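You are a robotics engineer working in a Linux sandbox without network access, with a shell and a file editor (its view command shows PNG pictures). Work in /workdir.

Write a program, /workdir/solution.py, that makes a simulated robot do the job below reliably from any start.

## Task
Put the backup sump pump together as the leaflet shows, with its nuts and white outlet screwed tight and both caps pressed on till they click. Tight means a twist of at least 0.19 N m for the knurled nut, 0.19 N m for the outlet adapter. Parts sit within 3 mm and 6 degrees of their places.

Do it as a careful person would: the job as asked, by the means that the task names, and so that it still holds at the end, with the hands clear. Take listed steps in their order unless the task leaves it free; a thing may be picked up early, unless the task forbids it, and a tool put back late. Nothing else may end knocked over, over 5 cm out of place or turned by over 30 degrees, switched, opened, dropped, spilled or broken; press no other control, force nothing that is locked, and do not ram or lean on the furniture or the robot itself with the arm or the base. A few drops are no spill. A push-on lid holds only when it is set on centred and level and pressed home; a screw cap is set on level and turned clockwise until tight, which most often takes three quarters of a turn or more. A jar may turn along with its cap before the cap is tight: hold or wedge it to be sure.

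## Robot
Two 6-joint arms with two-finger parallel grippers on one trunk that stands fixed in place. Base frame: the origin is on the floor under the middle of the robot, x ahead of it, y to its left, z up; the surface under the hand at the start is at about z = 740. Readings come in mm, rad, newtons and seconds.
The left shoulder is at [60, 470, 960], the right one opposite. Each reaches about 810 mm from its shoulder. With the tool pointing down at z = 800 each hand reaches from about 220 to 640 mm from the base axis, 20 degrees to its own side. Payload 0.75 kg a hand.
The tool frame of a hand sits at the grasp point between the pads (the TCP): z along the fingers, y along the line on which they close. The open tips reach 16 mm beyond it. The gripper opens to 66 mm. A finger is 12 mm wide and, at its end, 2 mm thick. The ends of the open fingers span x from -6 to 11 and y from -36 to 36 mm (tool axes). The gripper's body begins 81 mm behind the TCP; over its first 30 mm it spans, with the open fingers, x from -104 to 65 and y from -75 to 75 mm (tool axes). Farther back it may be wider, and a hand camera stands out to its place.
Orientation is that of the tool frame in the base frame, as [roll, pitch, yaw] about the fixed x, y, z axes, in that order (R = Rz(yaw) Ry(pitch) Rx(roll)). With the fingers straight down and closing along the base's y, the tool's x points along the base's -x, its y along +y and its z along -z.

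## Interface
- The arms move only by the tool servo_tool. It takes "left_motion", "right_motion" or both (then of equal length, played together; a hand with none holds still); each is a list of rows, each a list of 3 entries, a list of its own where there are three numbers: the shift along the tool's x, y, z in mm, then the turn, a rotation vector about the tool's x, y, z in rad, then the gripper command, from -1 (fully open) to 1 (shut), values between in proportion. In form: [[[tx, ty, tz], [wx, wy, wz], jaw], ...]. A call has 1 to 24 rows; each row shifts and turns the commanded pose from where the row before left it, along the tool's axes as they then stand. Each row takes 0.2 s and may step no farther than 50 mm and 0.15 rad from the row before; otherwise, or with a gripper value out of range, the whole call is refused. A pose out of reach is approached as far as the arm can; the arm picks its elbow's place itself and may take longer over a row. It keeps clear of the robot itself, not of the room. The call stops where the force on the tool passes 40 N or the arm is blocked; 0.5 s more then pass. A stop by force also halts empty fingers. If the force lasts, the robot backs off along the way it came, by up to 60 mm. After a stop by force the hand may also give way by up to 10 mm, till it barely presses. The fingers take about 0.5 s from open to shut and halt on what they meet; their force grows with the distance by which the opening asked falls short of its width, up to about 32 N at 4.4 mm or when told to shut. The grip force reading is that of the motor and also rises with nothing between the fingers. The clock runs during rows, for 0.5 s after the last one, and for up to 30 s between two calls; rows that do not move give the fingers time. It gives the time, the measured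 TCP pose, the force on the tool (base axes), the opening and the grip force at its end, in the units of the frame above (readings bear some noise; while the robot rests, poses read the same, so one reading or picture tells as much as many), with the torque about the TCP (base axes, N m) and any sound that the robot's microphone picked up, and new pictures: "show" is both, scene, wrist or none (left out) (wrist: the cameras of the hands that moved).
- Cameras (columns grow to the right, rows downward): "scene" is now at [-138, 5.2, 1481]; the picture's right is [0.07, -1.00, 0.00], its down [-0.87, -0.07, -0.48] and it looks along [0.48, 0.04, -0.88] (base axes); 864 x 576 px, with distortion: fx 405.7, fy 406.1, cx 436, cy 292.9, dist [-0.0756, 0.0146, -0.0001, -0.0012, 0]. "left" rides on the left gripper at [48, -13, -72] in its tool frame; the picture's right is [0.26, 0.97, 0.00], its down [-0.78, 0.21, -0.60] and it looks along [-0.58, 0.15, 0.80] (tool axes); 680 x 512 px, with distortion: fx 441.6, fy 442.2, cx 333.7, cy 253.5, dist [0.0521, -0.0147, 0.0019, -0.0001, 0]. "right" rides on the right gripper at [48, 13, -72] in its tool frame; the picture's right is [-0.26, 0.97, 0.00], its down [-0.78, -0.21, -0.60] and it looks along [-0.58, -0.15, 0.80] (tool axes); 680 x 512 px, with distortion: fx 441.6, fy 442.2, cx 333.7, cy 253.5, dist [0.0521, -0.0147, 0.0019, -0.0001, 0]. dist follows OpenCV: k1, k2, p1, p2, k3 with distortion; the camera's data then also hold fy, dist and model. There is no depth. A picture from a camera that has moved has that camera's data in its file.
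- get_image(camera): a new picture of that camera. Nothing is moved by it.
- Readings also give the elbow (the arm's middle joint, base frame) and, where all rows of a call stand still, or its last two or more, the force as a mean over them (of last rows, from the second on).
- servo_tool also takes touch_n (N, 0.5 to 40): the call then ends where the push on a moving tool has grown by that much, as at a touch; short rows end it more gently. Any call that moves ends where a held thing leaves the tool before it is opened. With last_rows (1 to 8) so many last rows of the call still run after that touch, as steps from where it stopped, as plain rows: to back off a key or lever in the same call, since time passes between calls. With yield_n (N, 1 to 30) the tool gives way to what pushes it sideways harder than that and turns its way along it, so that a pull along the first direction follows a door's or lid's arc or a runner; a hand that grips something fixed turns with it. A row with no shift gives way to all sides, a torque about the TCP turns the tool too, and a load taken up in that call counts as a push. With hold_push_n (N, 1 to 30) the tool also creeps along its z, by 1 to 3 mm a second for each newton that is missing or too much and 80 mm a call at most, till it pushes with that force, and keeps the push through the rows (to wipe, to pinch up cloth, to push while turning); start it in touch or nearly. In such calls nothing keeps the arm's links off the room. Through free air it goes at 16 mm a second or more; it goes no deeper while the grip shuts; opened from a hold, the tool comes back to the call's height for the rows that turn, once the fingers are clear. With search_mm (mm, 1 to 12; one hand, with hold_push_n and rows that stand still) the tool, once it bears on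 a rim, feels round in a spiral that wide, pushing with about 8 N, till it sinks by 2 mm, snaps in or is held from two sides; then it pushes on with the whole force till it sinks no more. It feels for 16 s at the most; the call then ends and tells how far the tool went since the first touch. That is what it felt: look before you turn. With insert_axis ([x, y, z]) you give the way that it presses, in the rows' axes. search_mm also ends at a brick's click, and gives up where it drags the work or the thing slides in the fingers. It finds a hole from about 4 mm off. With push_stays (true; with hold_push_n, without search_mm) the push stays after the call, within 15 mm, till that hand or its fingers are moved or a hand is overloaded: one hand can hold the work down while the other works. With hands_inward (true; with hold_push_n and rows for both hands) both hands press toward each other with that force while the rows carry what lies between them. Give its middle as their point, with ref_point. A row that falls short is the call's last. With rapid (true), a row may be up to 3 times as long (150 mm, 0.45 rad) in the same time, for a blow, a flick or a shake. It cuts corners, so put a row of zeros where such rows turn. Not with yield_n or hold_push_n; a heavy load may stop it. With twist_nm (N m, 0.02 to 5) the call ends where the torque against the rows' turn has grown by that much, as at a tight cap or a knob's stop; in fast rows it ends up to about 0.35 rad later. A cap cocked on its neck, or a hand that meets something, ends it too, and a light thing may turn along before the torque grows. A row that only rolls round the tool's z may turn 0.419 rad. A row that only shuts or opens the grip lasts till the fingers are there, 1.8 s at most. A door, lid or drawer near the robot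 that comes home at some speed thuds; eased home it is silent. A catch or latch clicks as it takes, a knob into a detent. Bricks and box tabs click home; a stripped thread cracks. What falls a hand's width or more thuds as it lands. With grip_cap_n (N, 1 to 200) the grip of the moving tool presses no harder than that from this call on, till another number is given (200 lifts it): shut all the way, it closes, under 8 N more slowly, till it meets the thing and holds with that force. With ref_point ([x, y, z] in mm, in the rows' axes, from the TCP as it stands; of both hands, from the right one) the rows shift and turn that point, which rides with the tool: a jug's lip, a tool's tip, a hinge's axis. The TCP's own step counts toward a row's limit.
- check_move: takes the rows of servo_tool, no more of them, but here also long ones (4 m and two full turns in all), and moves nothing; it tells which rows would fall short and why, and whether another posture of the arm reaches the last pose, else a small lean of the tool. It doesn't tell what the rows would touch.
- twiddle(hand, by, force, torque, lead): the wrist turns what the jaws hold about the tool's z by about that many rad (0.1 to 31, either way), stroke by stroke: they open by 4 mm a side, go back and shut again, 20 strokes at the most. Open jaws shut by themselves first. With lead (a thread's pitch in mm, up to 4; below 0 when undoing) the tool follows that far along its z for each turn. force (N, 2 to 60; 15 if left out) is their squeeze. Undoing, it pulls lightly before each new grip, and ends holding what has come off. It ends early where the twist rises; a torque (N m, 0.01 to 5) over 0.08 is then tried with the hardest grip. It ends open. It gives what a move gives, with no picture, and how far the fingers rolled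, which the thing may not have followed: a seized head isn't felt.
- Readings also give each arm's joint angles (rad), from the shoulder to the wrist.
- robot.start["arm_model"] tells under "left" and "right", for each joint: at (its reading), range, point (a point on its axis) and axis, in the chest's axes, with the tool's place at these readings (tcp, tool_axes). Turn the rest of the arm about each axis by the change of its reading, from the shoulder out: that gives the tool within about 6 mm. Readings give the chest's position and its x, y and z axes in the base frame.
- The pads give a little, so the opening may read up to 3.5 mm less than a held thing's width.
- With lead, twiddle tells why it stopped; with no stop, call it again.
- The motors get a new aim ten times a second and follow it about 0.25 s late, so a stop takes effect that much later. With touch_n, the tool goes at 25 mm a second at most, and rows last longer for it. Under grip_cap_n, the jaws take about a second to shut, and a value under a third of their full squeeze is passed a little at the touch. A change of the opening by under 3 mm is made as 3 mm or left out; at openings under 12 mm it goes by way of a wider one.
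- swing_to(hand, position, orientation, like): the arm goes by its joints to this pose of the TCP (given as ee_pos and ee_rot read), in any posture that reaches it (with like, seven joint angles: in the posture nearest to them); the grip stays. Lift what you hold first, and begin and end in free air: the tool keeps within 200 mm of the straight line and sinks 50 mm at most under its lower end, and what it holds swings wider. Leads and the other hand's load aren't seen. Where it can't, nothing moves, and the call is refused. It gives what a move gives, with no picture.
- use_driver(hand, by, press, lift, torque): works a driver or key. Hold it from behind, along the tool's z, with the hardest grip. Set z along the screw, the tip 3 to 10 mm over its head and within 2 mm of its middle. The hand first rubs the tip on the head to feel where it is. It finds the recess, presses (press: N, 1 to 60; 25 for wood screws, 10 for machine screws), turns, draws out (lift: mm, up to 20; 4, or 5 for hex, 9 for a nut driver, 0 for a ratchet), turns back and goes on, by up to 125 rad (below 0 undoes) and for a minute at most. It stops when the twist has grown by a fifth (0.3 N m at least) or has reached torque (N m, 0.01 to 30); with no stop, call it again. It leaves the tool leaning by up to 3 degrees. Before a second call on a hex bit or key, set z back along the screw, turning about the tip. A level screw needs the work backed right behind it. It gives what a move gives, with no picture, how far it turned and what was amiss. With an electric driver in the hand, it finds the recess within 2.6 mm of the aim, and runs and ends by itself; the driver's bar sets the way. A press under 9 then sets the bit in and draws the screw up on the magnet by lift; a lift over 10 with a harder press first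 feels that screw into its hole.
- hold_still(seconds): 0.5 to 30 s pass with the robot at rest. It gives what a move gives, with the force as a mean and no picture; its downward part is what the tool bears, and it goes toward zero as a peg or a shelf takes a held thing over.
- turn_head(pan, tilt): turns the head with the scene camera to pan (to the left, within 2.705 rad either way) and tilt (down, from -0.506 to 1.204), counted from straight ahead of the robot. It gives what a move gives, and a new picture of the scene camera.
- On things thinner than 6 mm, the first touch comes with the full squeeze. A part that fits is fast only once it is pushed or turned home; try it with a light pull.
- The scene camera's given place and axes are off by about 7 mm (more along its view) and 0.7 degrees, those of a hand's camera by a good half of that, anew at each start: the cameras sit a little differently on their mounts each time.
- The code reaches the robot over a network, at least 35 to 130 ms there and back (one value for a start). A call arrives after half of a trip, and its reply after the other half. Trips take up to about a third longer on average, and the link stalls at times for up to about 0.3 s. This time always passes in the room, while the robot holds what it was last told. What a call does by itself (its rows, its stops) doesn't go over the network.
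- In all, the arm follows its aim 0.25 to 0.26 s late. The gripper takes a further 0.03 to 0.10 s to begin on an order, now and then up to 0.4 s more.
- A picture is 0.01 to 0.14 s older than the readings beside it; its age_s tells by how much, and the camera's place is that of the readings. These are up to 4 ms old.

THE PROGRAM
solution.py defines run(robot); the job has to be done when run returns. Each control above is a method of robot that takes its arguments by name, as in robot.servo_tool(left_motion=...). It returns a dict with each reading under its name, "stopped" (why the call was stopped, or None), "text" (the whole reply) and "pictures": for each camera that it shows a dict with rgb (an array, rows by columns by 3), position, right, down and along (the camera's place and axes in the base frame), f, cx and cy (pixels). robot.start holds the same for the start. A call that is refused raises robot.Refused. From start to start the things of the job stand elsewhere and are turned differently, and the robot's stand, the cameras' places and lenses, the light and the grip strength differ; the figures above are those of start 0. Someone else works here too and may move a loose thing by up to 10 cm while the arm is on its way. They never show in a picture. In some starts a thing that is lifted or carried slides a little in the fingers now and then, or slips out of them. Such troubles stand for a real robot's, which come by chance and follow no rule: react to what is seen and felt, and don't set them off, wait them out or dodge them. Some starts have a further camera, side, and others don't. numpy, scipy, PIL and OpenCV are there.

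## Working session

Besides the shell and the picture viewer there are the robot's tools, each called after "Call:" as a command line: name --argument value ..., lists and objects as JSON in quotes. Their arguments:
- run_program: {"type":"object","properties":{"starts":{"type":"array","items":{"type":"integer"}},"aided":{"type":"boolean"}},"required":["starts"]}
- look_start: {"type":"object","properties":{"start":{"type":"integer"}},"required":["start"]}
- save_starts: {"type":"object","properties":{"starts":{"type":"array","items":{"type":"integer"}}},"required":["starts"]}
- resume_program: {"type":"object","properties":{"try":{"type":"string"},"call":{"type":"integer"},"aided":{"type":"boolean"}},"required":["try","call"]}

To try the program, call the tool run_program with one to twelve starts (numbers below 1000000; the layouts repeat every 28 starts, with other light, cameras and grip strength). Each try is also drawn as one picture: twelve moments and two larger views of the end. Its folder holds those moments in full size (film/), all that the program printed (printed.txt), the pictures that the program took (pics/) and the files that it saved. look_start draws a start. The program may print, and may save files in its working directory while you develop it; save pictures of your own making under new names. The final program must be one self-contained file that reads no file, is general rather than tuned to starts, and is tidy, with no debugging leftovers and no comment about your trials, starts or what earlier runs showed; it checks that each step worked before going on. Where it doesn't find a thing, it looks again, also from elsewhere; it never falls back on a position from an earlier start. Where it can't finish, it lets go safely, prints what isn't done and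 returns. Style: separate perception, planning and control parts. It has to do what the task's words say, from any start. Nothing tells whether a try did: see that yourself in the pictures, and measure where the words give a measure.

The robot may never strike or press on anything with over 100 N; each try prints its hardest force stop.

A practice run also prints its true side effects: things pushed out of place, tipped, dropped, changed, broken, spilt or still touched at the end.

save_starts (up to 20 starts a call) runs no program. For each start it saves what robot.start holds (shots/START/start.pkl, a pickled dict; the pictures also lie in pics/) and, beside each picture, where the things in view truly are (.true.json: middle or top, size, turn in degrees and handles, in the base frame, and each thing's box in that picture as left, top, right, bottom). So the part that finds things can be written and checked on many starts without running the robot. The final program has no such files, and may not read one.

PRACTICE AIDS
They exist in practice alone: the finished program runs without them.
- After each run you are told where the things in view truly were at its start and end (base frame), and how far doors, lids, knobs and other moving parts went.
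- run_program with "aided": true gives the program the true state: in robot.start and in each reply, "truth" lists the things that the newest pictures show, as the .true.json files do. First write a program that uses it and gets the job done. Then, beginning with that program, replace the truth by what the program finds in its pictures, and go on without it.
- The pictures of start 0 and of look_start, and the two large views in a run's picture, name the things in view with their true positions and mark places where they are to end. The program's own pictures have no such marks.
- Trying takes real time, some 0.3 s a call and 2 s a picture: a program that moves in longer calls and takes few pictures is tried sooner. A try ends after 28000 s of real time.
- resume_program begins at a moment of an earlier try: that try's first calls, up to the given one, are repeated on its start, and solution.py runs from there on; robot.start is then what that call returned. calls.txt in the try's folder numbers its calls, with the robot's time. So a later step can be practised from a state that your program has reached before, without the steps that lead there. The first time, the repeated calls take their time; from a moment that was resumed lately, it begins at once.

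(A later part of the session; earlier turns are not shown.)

```bash
cd /workdir/dev; cat src/70_skills.py
```

```text
# ======================================================================================
# Control: looking and handling
# ======================================================================================

class Scout:
    """Moves the hands about and keeps the world's estimate true to their pictures."""

    def __init__(self, robot):
        self.world = World(['housing', 'rack'] + [seat.name for seat in SEATS])
        self.housing, self.arms = self.world['housing'], self.world.arms
        self.rig, self.bench = Rig(robot, self.world), Bench()

    def space(self, *but, other=None):
        return Space(self.world, self.bench, but, other=other)

    def held(self, hand):
        return next((thing for thing in self.world.known() if thing.carrier is self.arms[hand]), None)

    def travel(self, hand, tool, show=False):
        arm, thing = self.arms[hand], self.held(hand)
        if self.rig.drives[hand].adrift:
            self.rig.anchor(hand)
        spheres = hand_spheres(hand, max(arm.width, self.rig.drives[hand].opening))
        if thing:
            spheres = np.vstack([spheres, part_spheres(thing.shape, thing.local)])
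        for _ in range(8):
            path = plan_path(self.space(other=OTHER[hand]), arm, within_reach(arm, tool), spheres)
            if self.rig.follow(hand, path, still=2 * show, show=show):
                return
            if not self.rig.stopped_by_friction(hand):
                break
        raise Setback(f'the {hand} arm was stopped on its way', arm.tool()[:3, 3])

    def rise(self, hand, height, **options):
        goal = lift(height) @ self.arms[hand].tool()
        for _ in range(4):
            if self.rig.glide(hand, goal, **options) or not self.rig.stopped_by_friction(hand):
                break

    def park(self, hand):
        place = np.array([250, 370 * SIDE[hand], 1040])
        if norm(self.arms[hand].tool()[:3, 3] - place) > 40:
            self.travel(hand, shift(place) @ pointing(bearing(place - SHOULDER[hand]), 0))

    def make_way(self, hand):
        self.park(OTHER[hand])

    def settle(self, hand, goal, point, tolerance):
        """Nudge the tool till a point that rides on it is where the goal has it."""
        for _ in range(3):
            miss = spot(self.arms[hand].tool(), point) - spot(goal, point)
            note('  settle', miss)
            if norm(miss * (1, 1, 0.4)) < tolerance:
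                break
            self.rig.glide(hand, goal)

    def look(self, hand, *wanted):
        """Refine the estimate by a new picture. Returns the wanted things that it does not bear out."""
        picture = self.world.develop(hand, self.rig.picture(hand))
        mark(self, hand, picture)
        seen = self.world.observe(hand, picture, wanted)
        unseen = [thing for thing in wanted if thing not in seen and not self.world.regain(hand, picture, thing)]
        snap(self, hand, picture, seen, [thing for thing in wanted if thing not in seen and thing not in unseen])
        return unseen

    def expect(self, hand, *wanted):
        for thing in self.look(hand, *wanted):
            place = thing.place
            if thing.loose and thing.upset:
                self.world.lose(thing)
            thing.upset = thing.upset or thing.loose
            raise Setback(f'the {thing.name} is not seen where it should be', place)

    def study(self, hand, picture, least=0.0):
        """Go over a picture for what has gone from its place and for what is still to be found. Returns what is found."""
        world = self.world
        mark(self, hand, picture)
        seen = world.observe(hand, world.develop(hand, picture))
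        for thing in world.known():
            if thing.misses >= 2 and not (thing.fixed or thing.in_hand or world.regain(hand, picture, thing)):
                note('lost', thing.name)
                world.lose(thing)
        found = find_missing(world, self.bench, hand, picture, least)
        seen.update(found)
        if world['motor'] in seen and world['motor'].carrier is None:
            turn_motor_by_pins(world, hand, picture, world['motor'])
        snap(self, hand, picture, seen)
        return found

    def view_from(self, hand, tool):
        self.make_way(hand)
        self.rig.drives[hand].opening = OPEN
        self.travel(hand, tool, show=True)
        return self.rig.picture(hand)

    def inspect(self, thing):
        """Tell from close by how a part rests, which may not show from afar."""
        hand, tool = close_view(self.space(thing), thing, [hand for hand in SIDE if not self.held(hand)])
        if hand is None:
            return
        picture, place = self.view_from(hand, tool), thing.middle
        self.world.lose(thing)
        mark(self, hand, picture)
        seen = self.world.observe(hand, self.world.develop(hand, picture))
        if not find_on_bench(self.world, self.bench, hand, picture, thing, place):
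            thing.decoys.append(place)
        snap(self, hand, picture, seen | {thing})
        note('  inspected', thing.name, thing.known and (thing.middle, np.degrees(tilt_of(thing.pose)), np.degrees(bearing(thing.pose[:3, 2]))))

    def survey(self):
        """Learn how the cameras sit and how the arms err, and find the bench top and all the parts."""
        shots = []
        for hand in SIDE:
            self.rig.anchor(hand)
            self.park(hand)
        for hand, arm in self.arms.items():
            pictures = []
            for (x, y), *way in FIRST_VIEWS:
                self.travel(hand, viewing(hand, np.array([x, y * SIDE[hand], TABLE]), *way), show=True)
                pictures.append(self.rig.picture(hand))
                shots.append((hand, arm.joints, pictures[-1]))
            arm.mount, arm.window = fit_mount(hand, pictures[:4]), pictures[-1]
            self.park(hand)
        for least in (15, 0):
            for hand, joints, picture in shots:
                self.world.moved(hand, joints, OPEN)
                self.study(hand, picture, least)
                if not least:
                    self.bench.add(self.world, hand, picture)
        self.rig.read(self.rig.reply)
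        self.bench.update(self.world)
        self.search(least=3)
        self.world['rack'].fixed = True

    def search(self, near=None, least=0):
        """Look from new places, at least that often, till all things are found."""
        last = None
        for count in range(28):
            missing = [thing for thing in self.world.things if thing.local is None]
            if not missing and count >= least:
                return
            for thing in missing if count in (8, 18) else ():
                thing.upset, thing.decoys, self.bench.searched[:] = True, [], 0
            interest = self.bench.interest(near)
            views = {hand: best_view(self.space(), hand, arm.window, interest) for hand, arm in self.arms.items()
                     if not self.held(hand)}
            last = hand = max(views, key=lambda hand: views[hand][0] * (1.4 if hand == last else 1))
            note('search', [thing.name for thing in missing], hand, views[hand][0], views[hand][1][:3, 3])
            picture = self.view_from(hand, views[hand][1])
            found = self.study(hand, picture)
            self.bench.add(self.world, hand, picture)
            self.bench.update(self.world)
            for thing in found:
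                if thing.upset and thing.loose and len(thing.rests) > 1:
                    self.inspect(thing)
        raise DeadEnd('not found: ' + ', '.join(thing.name for thing in missing))


class Handler(Scout):
    """Picks parts up, sets them down, passes them from hand to hand, and drags the housing."""

    def depth_of(self, thing, hold):
        """How far below a part's top the fingertips are in a hold."""
        up = thing.pose[2, :3] if thing.carrier is None else UP
        return ((thing.shape.hull - spot(hold, PAD_TIP)) @ up).max()

    def reach_for(self, hand, thing, hold):
        """Bring the open fingers round a part along their own line, looking on the way."""
        above = min(self.depth_of(thing, hold), 28 if thing.name == 'housing' else np.inf)
        self.rig.drives[hand].opening = GRIPS[thing.name].opening
        self.travel(hand, thing.pose @ hold @ lift(-above - 45), show=True)
        for back, step in ((above + 8, 12), (0, 7)):
            self.expect(hand, thing)
            if not back:
                self.settle(hand, thing.pose @ hold @ lift(-above - 8), PAD_TIP, 2.5)
            if not self.rig.glide(hand, thing.pose @ hold @ lift(-back), step, still=1, show=True):
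                raise Setback(f'the fingers met something on their way to the {thing.name}', thing.place)
        self.look(hand, thing)
        self.settle(hand, thing.pose @ hold, PAD_TIP, 1.3)

    def pinch(self, hand, thing):
        grip = GRIPS[thing.name]
        self.rig.play(hand, opening=0)
        thing.upset = thing.name != 'housing'
        note('  shut', thing.name, self.arms[hand].width, self.rig.reply[hand + '_finger_force'])
        if not grip.fits(self.arms[hand].width):
            self.rig.play(hand, opening=grip.opening)
            raise Setback(f'the fingers did not get the {thing.name}', thing.place)

    def take(self, hand, thing, hold):
        """Shut the fingers on a part, which they centre between them."""
        self.reach_for(hand, thing, hold)
        self.pinch(hand, thing)
        tool = self.arms[hand].tool()
        aside = (inverse(tool) @ thing.pose @ hold)[1, 3]
        self.world.put(thing, shift(-aside * tool[:3, 1]) @ thing.pose, spread_of(0.1, 0.1, 0.002, 0.02), self.arms[hand])
        self.world.let_slide(thing, SLIDING)

    def check_hold(self, hand, thing, *others):
        """Look at a held part, which may have slid in the fingers or out of them."""
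        if not GRIPS[thing.name].fits(self.arms[hand].width):
            raise Setback(f'the {thing.name} is not in the hand', thing.place)
        self.world.let_slide(thing)
        for unseen in self.look(hand, thing, *others):
            if unseen is thing or unseen.misses:
                raise Setback(f'the {unseen.name} is not seen where it should be', unseen.place)

    def take_weight(self, hand, thing):
        """Let the arm bear a heavy part, after sliding it nearer if the shoulder could not lift it from where it stands."""
        arm, drive, mass = self.arms[hand], self.rig.drives[hand], GRIPS[thing.name].mass
        offset = plan_slide(self.space(), arm, thing)
        goal = shift(offset) @ arm.tool()
        drive.bear(mass / 2)
        for _ in range(4):
            note('  slide', offset, 'torque', shoulder_torque(arm.joints, mass), 'left', goal[:3, 3] - arm.tool()[:3, 3])
            if norm((goal - arm.tool())[:2, 3]) < 12:
                break
            self.rig.glide(hand, goal, 6, free=False, still=1)
        drive.bear(mass)

    def pick(self, hand, thing, hold):
        self.make_way(hand)
        self.take(hand, thing, hold)
        if GRIPS[thing.name].mass:
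            self.take_weight(hand, thing)
        self.rise(hand, 40, step=10, still=1, show=True)
        self.check_hold(hand, thing)
        note('  in hand', to_twist(thing.local @ hold) * (1, 1, 1, 57, 57, 57))

    def let_go(self, hand, thing, pose, covariance, carrier=None):
        """Open the fingers, take the part as left at a pose, and rise to look at it."""
        self.rig.play(hand, opening=min(self.arms[hand].width + 10, OPEN))
        self.rig.drives[hand].bear(0.0)
        self.world.put(thing, pose, covariance, carrier)
        self.rise(hand, self.depth_of(thing, inverse(pose) @ self.arms[hand].tool()) + 12, still=1, show=True)
        self.expect(hand, thing)

    def set_down(self, hand, thing, site):
        spin = best_spin(self.space(), hand, thing, site, 40)
        if spin is None:
            raise Setback(f'the {thing.name} cannot be set down as it is held')
        self.travel(hand, lift(35) @ site @ spin @ inverse(thing.local), show=True)
        self.world.let_slide(thing)
        self.look(hand, thing)
        self.rig.glide(hand, lift(-1.5) @ site @ spin @ inverse(thing.local), 6, free=False)
        self.let_go(hand, thing, thing.at_rest(thing.pose), spread_of(4.0, 0.4, 0.01, 0.08) if lies(site) else spread_of(2.0, 0.3, 0.003, 0.03))

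    def shift_part(self, thing, leg):
        self.pick(leg.hand, thing, leg.hold)
        self.set_down(leg.hand, thing, leg.site)

    def hand_over(self, giver, thing, to_go):
        """Pass a part to the other hand in the air."""
        taker = OTHER[giver]
        cost, pose, hold = plan_meeting(self.space(), thing, giver, inverse(thing.local), to_go)
        note('  meeting', cost, pose is not None and (pose[:3, 3], np.degrees(tilt_of(pose)), np.degrees(np.pi - tilt_of(hold))))
        if np.isinf(cost):
            raise Setback(f'the {thing.name} cannot be passed on as it is held')
        self.make_way(giver)
        self.travel(giver, pose @ inverse(thing.local), show=True)
        self.check_hold(giver, thing)
        self.take(taker, thing, hold)
        self.rig.play(giver, opening=GRIPS[thing.name].width + 12)
        self.rig.glide(giver, self.arms[giver].tool() @ lift(-65))
        self.park(giver)
        self.check_hold(taker, thing)
        note('  in hand', to_twist(thing.local @ hold) * (1, 1, 1, 57, 57, 57))

    def tug(self, hand, direction):
        """Draw the pinched housing a little way, by the wrist and the waist alone: the other joints' friction would stop the call."""
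        rig, arm, drive = self.rig, self.arms[hand], self.rig.drives[hand]
        joints, start = arm.joints, spot(arm.tool(), PAD_TIP)
        motion, used, stroke = tip_motion(joints), [0, 3, 4, 5], np.zeros(6)
        demands = np.array([motion[0], motion[1], motion[5], heading(joints[0]) @ motion[3:]])
        stroke[used] = np.linalg.solve(demands[:, used], np.r_[40 * direction[:2], 0, 0])
        force = np.where(stroke == 0, *[drive.bias_for(joints, pull * direction + 9 * UP) for pull in (4, 9)])
        rig.play(hand, [drive.at_ease(joints) + gone * stroke + share * force
                        for gone, share in ((0, 0.4), (0, 0.8), (0.2, 1), (0.4, 1), (0.6, 1), (0.8, 1), (1, 1))], still=1)
        rig.ease(hand)
        gone = (spot(arm.tool(), PAD_TIP) - start) * (1, 1, 0)
        rig.play(hand, opening=GRIPS['housing'].opening, show=True)
        self.world.put(self.housing, shift(gone) @ self.housing.pose, spread_of(5, 0.3, 0.003, 0.08))
        self.expect(hand, self.housing)
        note('  tug', hand, np.degrees(bearing(direction)), 'gone', gone, 'now', self.housing.place, np.degrees(bearing(self.housing.pose[:3, 0])))

    def draw_near(self):
        """Drag the housing to where the hands can work on it, moving aside the parts that are in its way."""
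        at_wall, hold, stuck = None, None, []
        for _ in range(30):
            tugs, blockers = plan_drag(self.world, self.bench, stuck)
            note('drag plan', [(hand[0], int(np.degrees(bearing(direction)))) for hand, direction, _ in tugs], [thing.name for thing in blockers])
            hand, direction, _ = tugs[0] if tugs and not blockers else (None,) * 3
            last, hold = hold, hand and plan_tug(self.space(), hand, direction, hold if hand == at_wall else None)
            if at_wall and (hand != at_wall or hold is None or norm(spot(hold, PAD_TIP) - spot(last, PAD_TIP)) > 25
                            or hold[:3, 1] @ last[:3, 1] < 0.9):
                self.rise(at_wall, 45)
                at_wall = None
            if blockers:
                leg = plan_clearing(self.world, self.bench, blockers[0], tugs)
                if np.isinf(leg.cost):
                    stuck.append(blockers[0])
                else:
                    self.shift_part(blockers[0], leg)
                continue
            if hold is None:
                return
            if at_wall:
                self.rig.glide(hand, self.housing.pose @ hold, 7, still=1)
            else:
                self.make_way(hand)
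                self.reach_for(hand, self.housing, hold)
            at_wall = hand
            self.pinch(hand, self.housing)
            self.tug(hand, direction)
        raise Setback('the housing does not come within reach')
```

```bash
cd /workdir/dev; W=200 ./lg 045_start3 | awk '$1+0>490 && $1+0<620' | head -40; echo ...; W=200 ./lg 045_start3 | awk '$1+0>785 && $1+0<1000' | head -70
```

```text
 492.5     pic 69 left seen nut | miss
 492.5   EST nut [221.4 263.7 748.3] tilt 0.02 yaw 138.88 TRUE [([225.0, 261.0, 748.0], 0, 158.0)]
 492.5 [real 457] ===== topple stop 1
 492.5 topple stop 1 8.15 True
 501.0     pic 70 left seen stop housing nut | miss
 502.8     pic 71 left seen stop | miss
 502.8   settle [ 0.1 -0.3  1.7]
 504.5     pic 72 left seen stop | miss
 504.5   settle [1.4 0.3 0.4]
 505.4   settle [ 0.1  0.3 -0.7]
 506.4   shut stop 19.8 29.1
 508.2     pic 73 left seen stop nut | miss
 508.2   in hand [-0.1 -0.2 -0.8  0.   0.1 -0.1]
 521.3     pic 74 left seen stop nut | miss
 522.5   HEARD heard: thud
 524.3 search ['stop'] left 54.27 [333.4 397.7 945.6]
 531.0     pic 75 left seen motor ring nut nut housing | miss
 531.0 search ['stop'] left 17.03 [ 234.9  115.2 1041.8]
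 541.3     pic 76 left seen motor ring nut nut housing rack impeller | miss
 541.3 search ['stop'] left 6.17 [ 225.8   37.6 1041.8]
 546.3     pic 77 left seen motor nut rod shaft ring nut nut poppet housing rack | miss
 546.3 search ['stop'] left 4.13 [470.8 389.2 947.1]
 555.7     pic 78 left seen ring motor cap impeller | miss
 555.7 search ['stop'] left 4.13 [501.2  -8.9 904.2]
 568.2     pic 79 left seen bumper nut float rod adapter shaft poppet housing rack | miss
 568.2 search ['stop'] left 2.6 [ 192.2  370.6 1054.7]
 579.3     pic 80 left seen motor riser ring nut nut housing impeller | miss
 579.3 search ['stop'] left 2.4 [564.9  68.5 904.2]
 590.0     pic 81 left seen bumper nut float rod adapter shaft poppet rack | miss
 590.0 search ['stop'] left 2.26 [493.7 506.5 904.2]
 601.6     pic 82 left seen housing motor cap | miss
 601.6 search ['stop'] left 54.41 [333.4 397.7 945.6]
 607.4     pic 83 left seen motor ring nut nut housing | miss
 607.4 search ['stop'] left 17.14 [ 234.9  115.2 1041.8]
 617.7     pic 84 left seen motor ring nut nut housing rack impeller | miss
 617.7 search ['stop'] left 6.16 [ 225.8   37.6 1041.8]
...
 787.3 [real 688] ===== topple bumper 1
 787.3 topple bumper 1 8.74 True
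 798.9     pic 103 right seen bumper | miss
 800.7     pic 104 right seen bumper | miss
 800.7   settle [0.  0.6 0.7]
 802.2     pic 105 right seen bumper | miss
 802.2   settle [0.3 0.3 0.5]
 803.8   shut bumper 20.5 29.0
 805.6     pic 106 right seen bumper | miss
 805.6   in hand [-0.2  0.   0.4  0.2  1.3  0.3]
 808.5   stop ['chest position: [0.0, 0.1, 960.1]', 'chest axes: [[1.0, 0.0, 0.0], [0.0, 1.0, 0.0], [0.0, 0.0, 1.0]]', 'head pan, tilt: [0.4, 1.002]'] F [1.3, 0.4, -4.0] M [-0.04, -0.16, 0.03]
 809.3   anchor None [-0.  -0.1 -0.   0.1 -0.1  0. ] F [4.9, 3.2, -0.2] M [-0.15, 0.12, -0.02]
 809.3 SETBACK the right arm was stopped on its way
 809.3 search [] left 78.41 [429.7  -6.4 904.2]
 810.2   anchor None [-0.  -0.   0.  -0.1 -0.1 -0.2] F [6.9, 4.0, 1.7] M [-0.12, 0.04, 0.0]
 827.2     pic 107 left seen nut riser float rod adapter shaft poppet housing rack | miss
 827.2 search [] left 25.32 [366.8 -88.9 904.2]
 830.5     pic 108 left seen adapter riser | miss
 830.5 topple bumper 1 5.98 True
 845.5   HEARD heard: thud
 845.5     pic 109 right seen rack nut | miss bumper1
 845.5 SETBACK the bumper is not seen where it should be
 845.5 search ['bumper'] right 64.37 [ 272.9 -403.9 1054.7]
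 849.6     pic 110 right seen bumper nut float rod adapter poppet housing rack | miss
 857.0     pic 111 right seen bumper poppet float rod rack | miss
 857.0   inspected bumper (array([ 464.1, -258.1,  747. ]), 0.017549569489357823, -167.4902928231119)
 857.0 search [] right 22.11 [ 257.9 -225.2 1041.8]
 864.1     pic 112 right seen bumper riser float rod adapter poppet rack | miss
 864.1 topple bumper 1 8.7 True
 874.1   stop ['chest position: [0.0, 0.1, 960.1]', 'chest axes: [[1.0, 0.0, 0.0], [0.0, 1.0, 0.0], [0.0, 0.0, 1.0]]', 'head pan, tilt: [0.4, 1.002]'] F [-11.4, -3.8, -4.2] M [-0.06, -0.12, -0.09]
 874.9   anchor None [ 0.  -0.1 -0.   0.  -0.1 -0.1] F [5.4, 2.3, 1.0] M [0.08, -0.03, 0.03]
 874.9 SETBACK the right arm was stopped on its way
 874.9 search [] right 83.61 [ 358.2 -321.2 1054.7]
 875.9   anchor None [0. 0. 0. 0. 0. 0.] F [4.6, 1.8, 0.7] M [0.11, -0.05, -0.01]
 881.0     pic 113 right seen bumper nut float rod adapter shaft poppet housing rack | miss
 881.0 search [] right 27.63 [ 337.5 -142.5 1041.8]
 887.1     pic 114 right seen bumper nut riser float rod adapter shaft poppet rack | miss
 887.1 topple bumper 1 8.75 True
 896.0   stop ['chest position: [0.0, 0.1, 960.1]', 'chest axes: [[1.0, 0.0, 0.0], [0.0, 1.0, 0.0], [0.0, 0.0, 1.0]]', 'head pan, tilt: [0.4, 1.002]'] F [-8.1, -3.0, -3.0] M [0.08, -0.28, -0.16]
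 896.9   anchor None [-0.  -0.1  0.1  0.1 -0.1 -0. ] F [-5.5, -2.5, -3.9] M [0.21, -0.1, -0.05]
 896.9 SETBACK the right arm was stopped on its way
 896.9 search [] right 83.19 [ 358.2 -321.2 1054.7]
 897.8   anchor None [-0.   0.  -0.1  0.   0.1  0. ] F [-5.3, -1.9, -2.8] M [0.16, -0.1, -0.04]
 904.0     pic 115 right seen bumper nut float rod adapter shaft poppet housing rack | miss
 904.0 search [] right 28.34 [ 353.5 -412.2  904.2]
 912.4     pic 116 right seen bumper motor riser nut float cap rod adapter shaft ring poppet nut housing rack | miss
 912.4 topple bumper 1 8.76 True
 925.5     pic 117 right seen bumper riser rod adapter housing rack | miss
 927.3     pic 118 right seen adapter bumper riser | miss
 927.3   settle [-1.3  0.6  1.5]
 928.9     pic 119 right seen adapter bumper riser | miss
 928.9   settle [ 0.9 -0.   0.7]
 930.1   shut bumper 20.7 29.4
 931.9     pic 120 right seen bumper riser nut adapter housing | miss
 931.9   in hand [-0.1 -0.1  1.2 -0.  -0.1  0.2]
 943.1     pic 121 right seen bumper | miss
 946.0   HEARD heard: thud, thud
 946.0 search ['bumper'] right 59.11 [ 272.9 -403.9 1054.7]
 952.8     pic 122 right seen nut float rod adapter poppet housing rack | miss
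 952.8 search ['bumper'] right 19.62 [ 257.9 -225.2 1041.8]
 959.7     pic 123 right seen riser float rod adapter poppet rack | miss
 959.7 search ['bumper'] right 7.63 [ 275.6 -322.2 1054.7]
 967.5     pic 124 right seen riser nut float rod adapter poppet housing rack | miss
 967.5 search ['bumper'] right 4.03 [425.9 -29.  904.2]
 974.7     pic 125 right seen bumper motor ring nut nut housing impeller | miss
 992.4     pic 126 left seen bumper | miss
 992.4   inspected bumper False
 992.4 search ['bumper'] right 3.94 [ 592.2 -397.3  904.2]
```

```bash
cd /workdir/dev; cat src/80_job.py
```

```text
# ======================================================================================
# Control: putting the pump together
# ======================================================================================

SNUG_TWIST, TIGHT_TWIST, SURE_TWIST = 0.15, 0.215, 0.29
FINE_TURN, SHORT_TURN = 0.12, 0.42
FEELING = np.vstack([np.zeros((2, 2)), 2.0 * heading(np.radians([0, 180, 120, 300, 240, 60]))[:, :2]])


class Fitter(Handler):
    """Seats the parts, screws them tight and presses them on."""

    def site(self, seat):
        return self.world[seat.base].pose @ shift(seat.place)

    def offset(self, thing, seat):
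        """Where a part's foot is, seen from its seat."""
        return spot(inverse(self.site(seat)), thing.place)

    def fetch(self, thing, seat):
        """Get a part into a hand that can bring it to its seat. Returns that hand."""
        leg = None
        self.empty_hands(but=thing)
        for _ in range(14):
            space, goal, rise = self.space(), self.site(seat) @ lift(seat.release), seat.entry + 25 - seat.release
            if not thing.in_hand:
                leg = plan_route(space, thing, goal, rise)
                hindrance = leg.cost > (60 if thing.fallen else 21) and find_hindrance(self.world, self.bench, thing, goal, rise, leg.cost)
                if hindrance:
                    self.remove(hindrance, thing)
                elif np.isinf(leg.cost):
                    raise Setback(f'no way is found to bring the {thing.name} to its place', thing.place)
                else:
                    self.pick(leg.hand, thing, leg.hold)
                continue
            hand = thing.carrier.hand
            if leg and leg.to == 'bench':
                self.set_down(hand, thing, leg.site)
            elif (not leg or leg.to == 'goal') and best_spin(space, hand, thing, goal, rise) is not None:
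                return hand
            elif thing.name in IN_RACK or leg and leg.to == 'hand':
                self.hand_over(hand, thing, delivery_costs(space, thing, goal, rise))
            else:
                self.set_aside(hand, thing)
            leg = None
        raise Setback(f'the {thing.name} does not get nearer to its place')

    def remove(self, hindrance, thing):
        """Move a part that keeps the fingers from another. One that can't stand by itself is laid down."""
        reserved = [(SHAPES['motor'], shift((*thing.middle[:2], TABLE)))]
        if hindrance.name in IN_RACK and not hindrance.fallen:
            seat = next(seat for seat in SEATS if seat.name == hindrance.name)
            to_go = delivery_costs(self.space(), hindrance, self.site(seat), seat.entry + 25)
            leg = plan_righting(Space(self.world, self.bench, extra=reserved), hindrance, to_go, lay=True)
        else:
            leg = plan_removal(self.world, self.bench, hindrance, reserved, np.argmin(reach_to(hindrance.place)))
        if np.isinf(leg.cost):
            raise Setback(f'the {hindrance.name} cannot be taken away from the {thing.name}', thing.place)
        self.shift_part(hindrance, leg)

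    def empty_hands(self, but=None):
        """Put away what the hands still hold after a setback."""
        for hand in SIDE:
            thing = self.held(hand)
            if thing and thing is not but:
                self.set_aside(hand, thing)

    def set_aside(self, hand, thing):
        """Put a held part down on a near free spot: upright if it stands by itself and the hold allows, or else on its side."""
        space = self.space()
        spots = free_spots(space, thing, lambda points: norm(points - thing.place) + reach_to(points).max(0), 20)
        upright, lying = [site @ turn(Z, bearing(thing.pose[:3, 0])) for site in spots], lying_sites(space, thing, spots[:8])
        for site in lying + upright if thing.name in IN_RACK else upright + lying:
            if best_spin(space, hand, thing, site, 40) is not None:
                return self.set_down(hand, thing, site)
        raise Setback(f'there is no room to put the {thing.name} down')

    def holding_at(self, thing, seat, spin, height, aside=(0.0, 0.0)):
        """The tool pose that has a held part this high over its seat."""
        return self.site(seat) @ shift((*aside, height)) @ spin @ inverse(thing.local)

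    def lower(self, hand, thing, seat, tool, step):
        """Move a held part down against whatever it meets. Returns how high over its seat it is then seen."""
        self.rig.glide(hand, tool, step, free=False, still=1, show=True)
        self.world.let_slide(thing)
        self.check_hold(hand, thing)
        note('  lowered', self.offset(thing, seat), 'tilt', np.degrees(tilt_of(thing.pose)), self.rig.reply[hand + '_ft_force'])
        tell(self, thing.name, seat.base)
        return self.offset(thing, seat)[2]

    def insert(self, hand, thing, seat):
        """Bring a held part down into its seat, trying a little to each side if it meets a rim, and leave it there."""
        spin = best_spin(self.space(), hand, thing, self.site(seat) @ lift(seat.release), seat.entry + 25 - seat.release)
        goal, depth = partial(self.holding_at, thing, seat, spin), max(seat.entry - 9, seat.release - 2)
        self.make_way(hand)
        self.travel(hand, goal(seat.entry + 35), show=True)
        self.check_hold(hand, thing, self.world[seat.base].with_carriers()[-1])
        thing.haunt = (self.world[seat.base], seat.place)
        for aside in FEELING:
            for height in (14, 4):
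                self.rig.glide(hand, goal(seat.entry + height, aside), 8, still=1, show=True)
                self.check_hold(hand, thing)
                note('  at', self.offset(thing, seat), 'tilt', np.degrees(tilt_of(thing.pose)), aside)
            self.settle(hand, goal(seat.entry + 3, aside), thing.local[:3, 3], 0.9)
            height = self.lower(hand, thing, seat, goal(depth, aside), 4)
            if height < max(seat.entry - 3.5, seat.release + 1):
                break
        else:
            raise Setback(f'the {thing.name} does not go in', thing.place)
        if depth > seat.release - 2:
            self.lower(hand, thing, seat, goal(seat.release - 2), 6)
        self.leave(hand, thing, seat, spin)

    def leave(self, hand, thing, seat, spin):
        """Press a held part that has entered its seat home, unless it is to be screwed, and let it go."""
        base = self.world[seat.base]
        if seat.clicks:
            self.press(hand, 24)
        for force in () if seat.clicks or seat.pitch else (12, 20, 28):
            if self.offset(thing, seat)[2] > seat.release + 1.5:
                self.press(hand, force, show=True)
                self.world.let_slide(thing, SLIDING)
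                self.check_hold(hand, thing)
                note('  pressed', force, self.offset(thing, seat))
        height = self.offset(thing, seat)[2]
        height = height if seat.pitch or height > seat.release + 2 else 0
        self.let_go(hand, thing, self.site(seat) @ lift(height) @ spin, spread_of(0.5, 1.2 + 0.4 * seat.release, 0.02, 0.02), base)
        if seat.pitch and abs(self.offset(thing, seat)[2] - seat.release) < 2:
            self.world.put(thing, self.site(seat) @ lift(seat.release), spread_of(0.3, 0.05, 0.01, 0.02), base)
        note('  rests', self.offset(thing, seat), 'tilt', np.degrees(tilt_of(thing.pose)))
        tell(self, thing.name, seat.base)

    def press(self, hand, most, show=False):
        """Push down harder and harder, till something clicks or the force is the most that is given."""
        rig, arm, drive = self.rig, self.arms[hand], self.rig.drives[hand]
        clicks, bias = rig.clicks, drive.bias_for(arm.joints, -UP)
        aim = arm.joints - drive.lag(arm.joints, np.clip(bias * drive.STIFFNESS * 10, -1, 1))
        for force in np.linspace(0, most, 1 + most // 4)[1:]:
            done = rig.play(hand, [aim + bias * push for push in (force - 2, force)], still=1)
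            note('  press', force, 'F', rig.reply[hand + '_ft_force'], 'tip', spot(arm.tool(), PAD_TIP), 'w', arm.width, 'clicks', rig.clicks - clicks)
            if not done or rig.clicks > clicks:
                break
        rig.ease(hand, show=show)

    def press_again(self, thing, seat):
        """Take a new hold on a part that sits too high on its seat, and press it down without lifting it."""
        leg = plan_leg(self.space(), thing, delivery_costs(self.space(thing), thing, self.site(seat), 40))
        if np.isinf(leg.cost):
            raise Setback(f'the fingers have no room to press on the {thing.name}')
        spin = turn(Z, bearing((inverse(self.site(seat)) @ thing.pose)[:3, 0]))
        self.make_way(leg.hand)
        self.take(leg.hand, thing, leg.hold)
        self.lower(leg.hand, thing, seat, self.holding_at(thing, seat, spin, -2), 4)
        self.leave(leg.hand, thing, seat, spin)

    def push_home(self, thing):
        """Press a part that sits on its seat down with the shut fingertips."""
        hand, hold = plan_push(self.space(thing), thing)
        if hand is None:
            raise Setback(f'the fingers have no room to press on the {thing.name}')
        self.make_way(hand)
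        self.rig.drives[hand].opening = 30
        self.travel(hand, lift(35) @ thing.pose @ hold, show=True)
        self.expect(hand, thing)
        self.rig.glide(hand, lift(10) @ thing.pose @ hold, 8, still=1, show=True)
        self.expect(hand, thing)
        self.rig.play(hand, opening=0)
        self.settle(hand, lift(6) @ thing.pose @ hold, PAD_TIP, 1.0)
        self.rig.glide(hand, lift(-1) @ thing.pose @ hold, 3, free=False)
        self.press(hand, 48)
        self.rise(hand, 10)
        self.world.loosen(thing, spread_of(0.2, 3.0, 0.01, 0.01))
        self.rise(hand, 20, opening=30, still=1, show=True)
        self.expect(hand, thing)

    def run_down(self, thing, seat):
        """Turn a part down its thread stroke by stroke, in short turns near the end, till it resists."""
        turner = Turner(self, thing, seat)
        for count in range(60):
            near = turner.height() < 0.35 + 0.45 * seat.pitch
            twist = turner.stroke(turner.sweep, SHORT_TURN if near else turner.sweep, SNUG_TWIST)
            turner.go_back(look=twist > SNUG_TWIST or count % 4 == 3)
            if near and twist > SNUG_TWIST:
                return self.rise(turner.hand, 35)
        raise Setback(f'the {thing.name} does not screw down', thing.place)

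    def tighten(self, thing, seat):
        """Turn a part that has been run down, in fine steps, till it withstands the twist that makes it tight."""
        turner = Turner(self, thing, seat)
        for wanted in np.maximum(SURE_TWIST - 0.015 * np.arange(10), TIGHT_TWIST):
            twist = turner.stroke(min(turner.sweep, 6 * FINE_TURN), FINE_TURN, wanted)
            turner.go_back(look=True)
            if twist > wanted:
                self.world.pin(thing, self.offset(thing, seat)[2])
                return self.rise(turner.hand, 35)
        raise Setback(f'the {thing.name} does not get tight')


class Turner:
    """A hand that has been brought round a screw part, to turn it in strokes."""

    def __init__(self, fitter, thing, seat):
        self.fitter, self.rig, self.thing, self.seat, self.grip = fitter, fitter.rig, thing, seat, GRIPS[thing.name]
        _, self.hand, holds = plan_stroke(fitter.space(thing), thing.name, fitter.site(seat) @ lift(2))
        if self.hand is None:
            raise Setback(f'the fingers have no room to turn the {thing.name}')
        note('  strokes', self.hand, len(holds), np.degrees(np.pi - tilt_of(holds[0])))
        self.arm, self.hold, self.sweep = fitter.arms[self.hand], holds[0], STROKE_STEP * (len(holds) - 1)
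        self.top_speed = 0.42 if tilt_of(self.hold) > 3.1 else 0.2
        fitter.make_way(self.hand)
        self.rig.drives[self.hand].opening = self.grip.width + 8
        fitter.travel(self.hand, lift(30) @ self.tool(0.0), show=True)
        fitter.expect(self.hand, thing)
        self.rig.glide(self.hand, self.tool(0.0), 6, still=1, show=True)
        fitter.expect(self.hand, thing)
        fitter.settle(self.hand, self.tool(0.0), PAD_TIP, 1.0)

    def height(self):
        return np.clip(self.fitter.offset(self.thing, self.seat)[2], 0, self.seat.entry)

    def tool(self, angles):
        return self.fitter.site(self.seat) @ lift(self.height()) @ turn(Z, -angles) @ self.hold

    def angle(self):
        """How far along the stroke the hand is."""
        return self.sweep / 2 - wrap(bearing((inverse(self.tool(self.sweep / 2) @ inverse(self.hold)) @ self.arm.tool() @ inverse(self.hold))[:3, 0]))

    def turn_to(self, end, step, **options):
        start, step = self.angle(), min(step, self.top_speed)
        path = self.arm.readings_for(self.tool(np.linspace(start, end, int(np.ceil(abs(end - start) / step)) + 1)))[0]
        return self.rig.follow(self.hand, path, rapid=step > 0.145, **options)

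    def twist(self):
        """The twist in N m with which the part resists."""
        return self.rig.reply[self.hand + '_moment'] @ link_frames(self.arm.joints)[6][:3, :3] @ self.hold[2, :3]

    def stroke(self, length, piece, limit):
        """Shut the fingers and turn them clockwise piece by piece, till the twist passes a limit. Returns the last twist."""
        thing, start = self.thing, self.height()
        for count, end in enumerate(np.linspace(0, length, int(np.ceil(length / piece)) + 1)[1:]):
            done = self.turn_to(end, 0.14 if piece <= SHORT_TURN else self.top_speed, free=False, opening=None if count else 0)
            note('  stroke', 'h', start, 'angle', np.degrees(self.angle()), 'w', self.arm.width, 'twist', self.twist(), 'lag %.2f' % (10.4 * (self.rig.drives[self.hand].aim - self.arm.joints)[5]), 'F', self.rig.reply[self.hand + '_ft_force'], 'off', spot(inverse(self.fitter.site(self.seat)) @ self.arm.tool(), (1.5, 0, 16 - self.grip.depth)))
            if not done or not self.grip.fits(self.arm.width):
                thing.local = lift(min(0, 0.5 - start)) @ thing.local
                raise Setback(f'the fingers lost the {thing.name} while turning it')
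            if self.twist() > limit:
                break
        drop = np.clip(self.seat.pitch * self.angle() / (2 * np.pi), 0, start)
        thing.local = lift(-drop) @ thing.local
        self.fitter.world.loosen(thing, spread_of(0.02, 0.02, 0.002, 0))
        return self.twist()

    def go_back(self, look):
        self.turn_to(0.0, self.top_speed, opening=self.grip.width + 8, show=look)
        if look:
            self.fitter.expect(self.hand, self.thing)
            tell(self.fitter, self.thing.name, 'motor')


class Job(Fitter):
    """Goes through the leaflet step by step, and picks up again after a setback."""

    def __init__(self, robot):
        super().__init__(robot)
        self.parts, self.clicks_before = {}, {}

    def part_for(self, index):
        """The part for a seat: of like parts, the one that is easiest to bring there."""
        if index not in self.parts:
            seat, space = SEATS[index], self.space()
            spare = [thing for thing in self.world.things if thing.name == seat.name and thing not in self.parts.values()]
            goal, rise = self.site(seat) @ lift(seat.release), seat.entry + 25 - seat.release
            self.parts[index] = spare[0] if len(spare) == 1 else min(spare, key=lambda thing: plan_route(space, thing, goal, rise).cost)
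        return self.parts[index]

    def is_on(self, thing, seat):
        """Whether a part has gone into or onto its seat, if not all the way."""
        offset = self.offset(thing, seat)
        deep = offset[2] < (seat.release + 3 if seat.pitch else max(seat.entry - 3, seat.release + 3))
        return thing.carrier is self.world[seat.base] and norm(offset[:2]) < 2.5 and deep

    def is_home(self, thing, seat):
        return self.is_on(thing, seat) and (seat.pitch > 0 or self.offset(thing, seat)[2] < 2.5)

    def fit(self, index):
        seat, thing = SEATS[index], self.part_for(index)
        note('=====', seat.name)
        clicks = self.clicks_before.setdefault(index, self.rig.clicks)
        if not self.is_on(thing, seat):
            self.insert(self.fetch(thing, seat), thing, seat)
        if not self.is_on(thing, seat):
            raise Setback(f'the {thing.name} is not on its seat', thing.place)
        if seat.clicks and (self.rig.clicks == clicks or not self.is_home(thing, seat)):
            self.push_home(thing)
        elif not self.is_home(thing, seat):
            self.press_again(thing, seat)
        if not self.is_home(thing, seat):
            raise Setback(f'the {thing.name} is not home', thing.place)
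        if seat.pitch:
            self.run_down(thing, seat)
        else:
            self.world.pin(thing, self.offset(thing, seat)[2])
        thing.fixed = True

    def fasten(self, index):
        note('===== tighten', SEATS[index].name, index)
        self.tighten(self.parts[index], SEATS[index])

    def back_off(self):
        """Find out what the hands hold, and get them clear."""
        for hand, arm in self.arms.items():
            thing, drive = self.held(hand), self.rig.drives[hand]
            if thing and not GRIPS[thing.name].fits(arm.width):
                self.world.lose(thing)
            if not self.held(hand):
                drive.bear(0.0)
                if drive.opening == 0:
                    self.rig.play(hand, opening=arm.width + 10)
            if arm.tool()[2, 3] < TABLE + 220:
                self.rise(hand, 60)

    def review(self, place=None):
        """Look anew at a place, or else at that of a loose part that has not shown lately, and find what is missing."""
        doubtful = [thing.place for thing in self.world.known() if thing.loose and thing.misses >= 2]
        for place in doubtful[:1] if place is None else [place]:
            self.bench.searched[:] = 0
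            self.search(np.r_[place[:2], TABLE], least=2)
        self.search()

    def persist(self, step, *arguments):
        """Do a step, starting it anew after each setback."""
        setback = None
        for attempt in range(7):
            try:
                if setback:
                    self.back_off()
                if attempt in (3, 5):
                    self.empty_hands()
                if step != self.survey:
                    self.review(setback and setback.place)
                return step(*arguments)
            except Setback as newest:
                note('SETBACK', newest)
                setback = newest
        raise DeadEnd(str(setback))

    def make_room(self):
        self.empty_hands()
        self.draw_near()

    def steps(self):
        """The steps of the job. Like screw parts are all run down first, and then tightened in two rounds."""
        steps = [(self.make_room,)]
        for name, group in itertools.groupby(range(len(SEATS)), lambda index: SEATS[index].name):
            group = list(group)
            steps += [(self.fit, index) for index in group]
            if SEATS[group[0]].pitch:
                steps += [(self.fasten, index) for index in group[::-1] * min(len(group), 2)]
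        return steps

    def withdraw(self):
        """Put down what is held and take the hands out of the way."""
        self.back_off()
        try:
            self.empty_hands()
        except Setback as setback:
            print(f'Could not put a part down: {setback}.')
        for hand in SIDE:
            self.park(hand)

    def assemble(self):
        steps = [(self.survey,)] + self.steps()
        try:
            while steps:
                self.persist(*steps[0])
                steps.pop(0)
        except DeadEnd as reason:
            left = dict.fromkeys(f'{step.__name__} the {SEATS[index[0]].name}' for step, *index in steps if index)
            print(f'Stopped: {reason}. Not done: {", ".join(left)}.')
        self.withdraw()


def run(robot):
    Job(robot).assemble()
```

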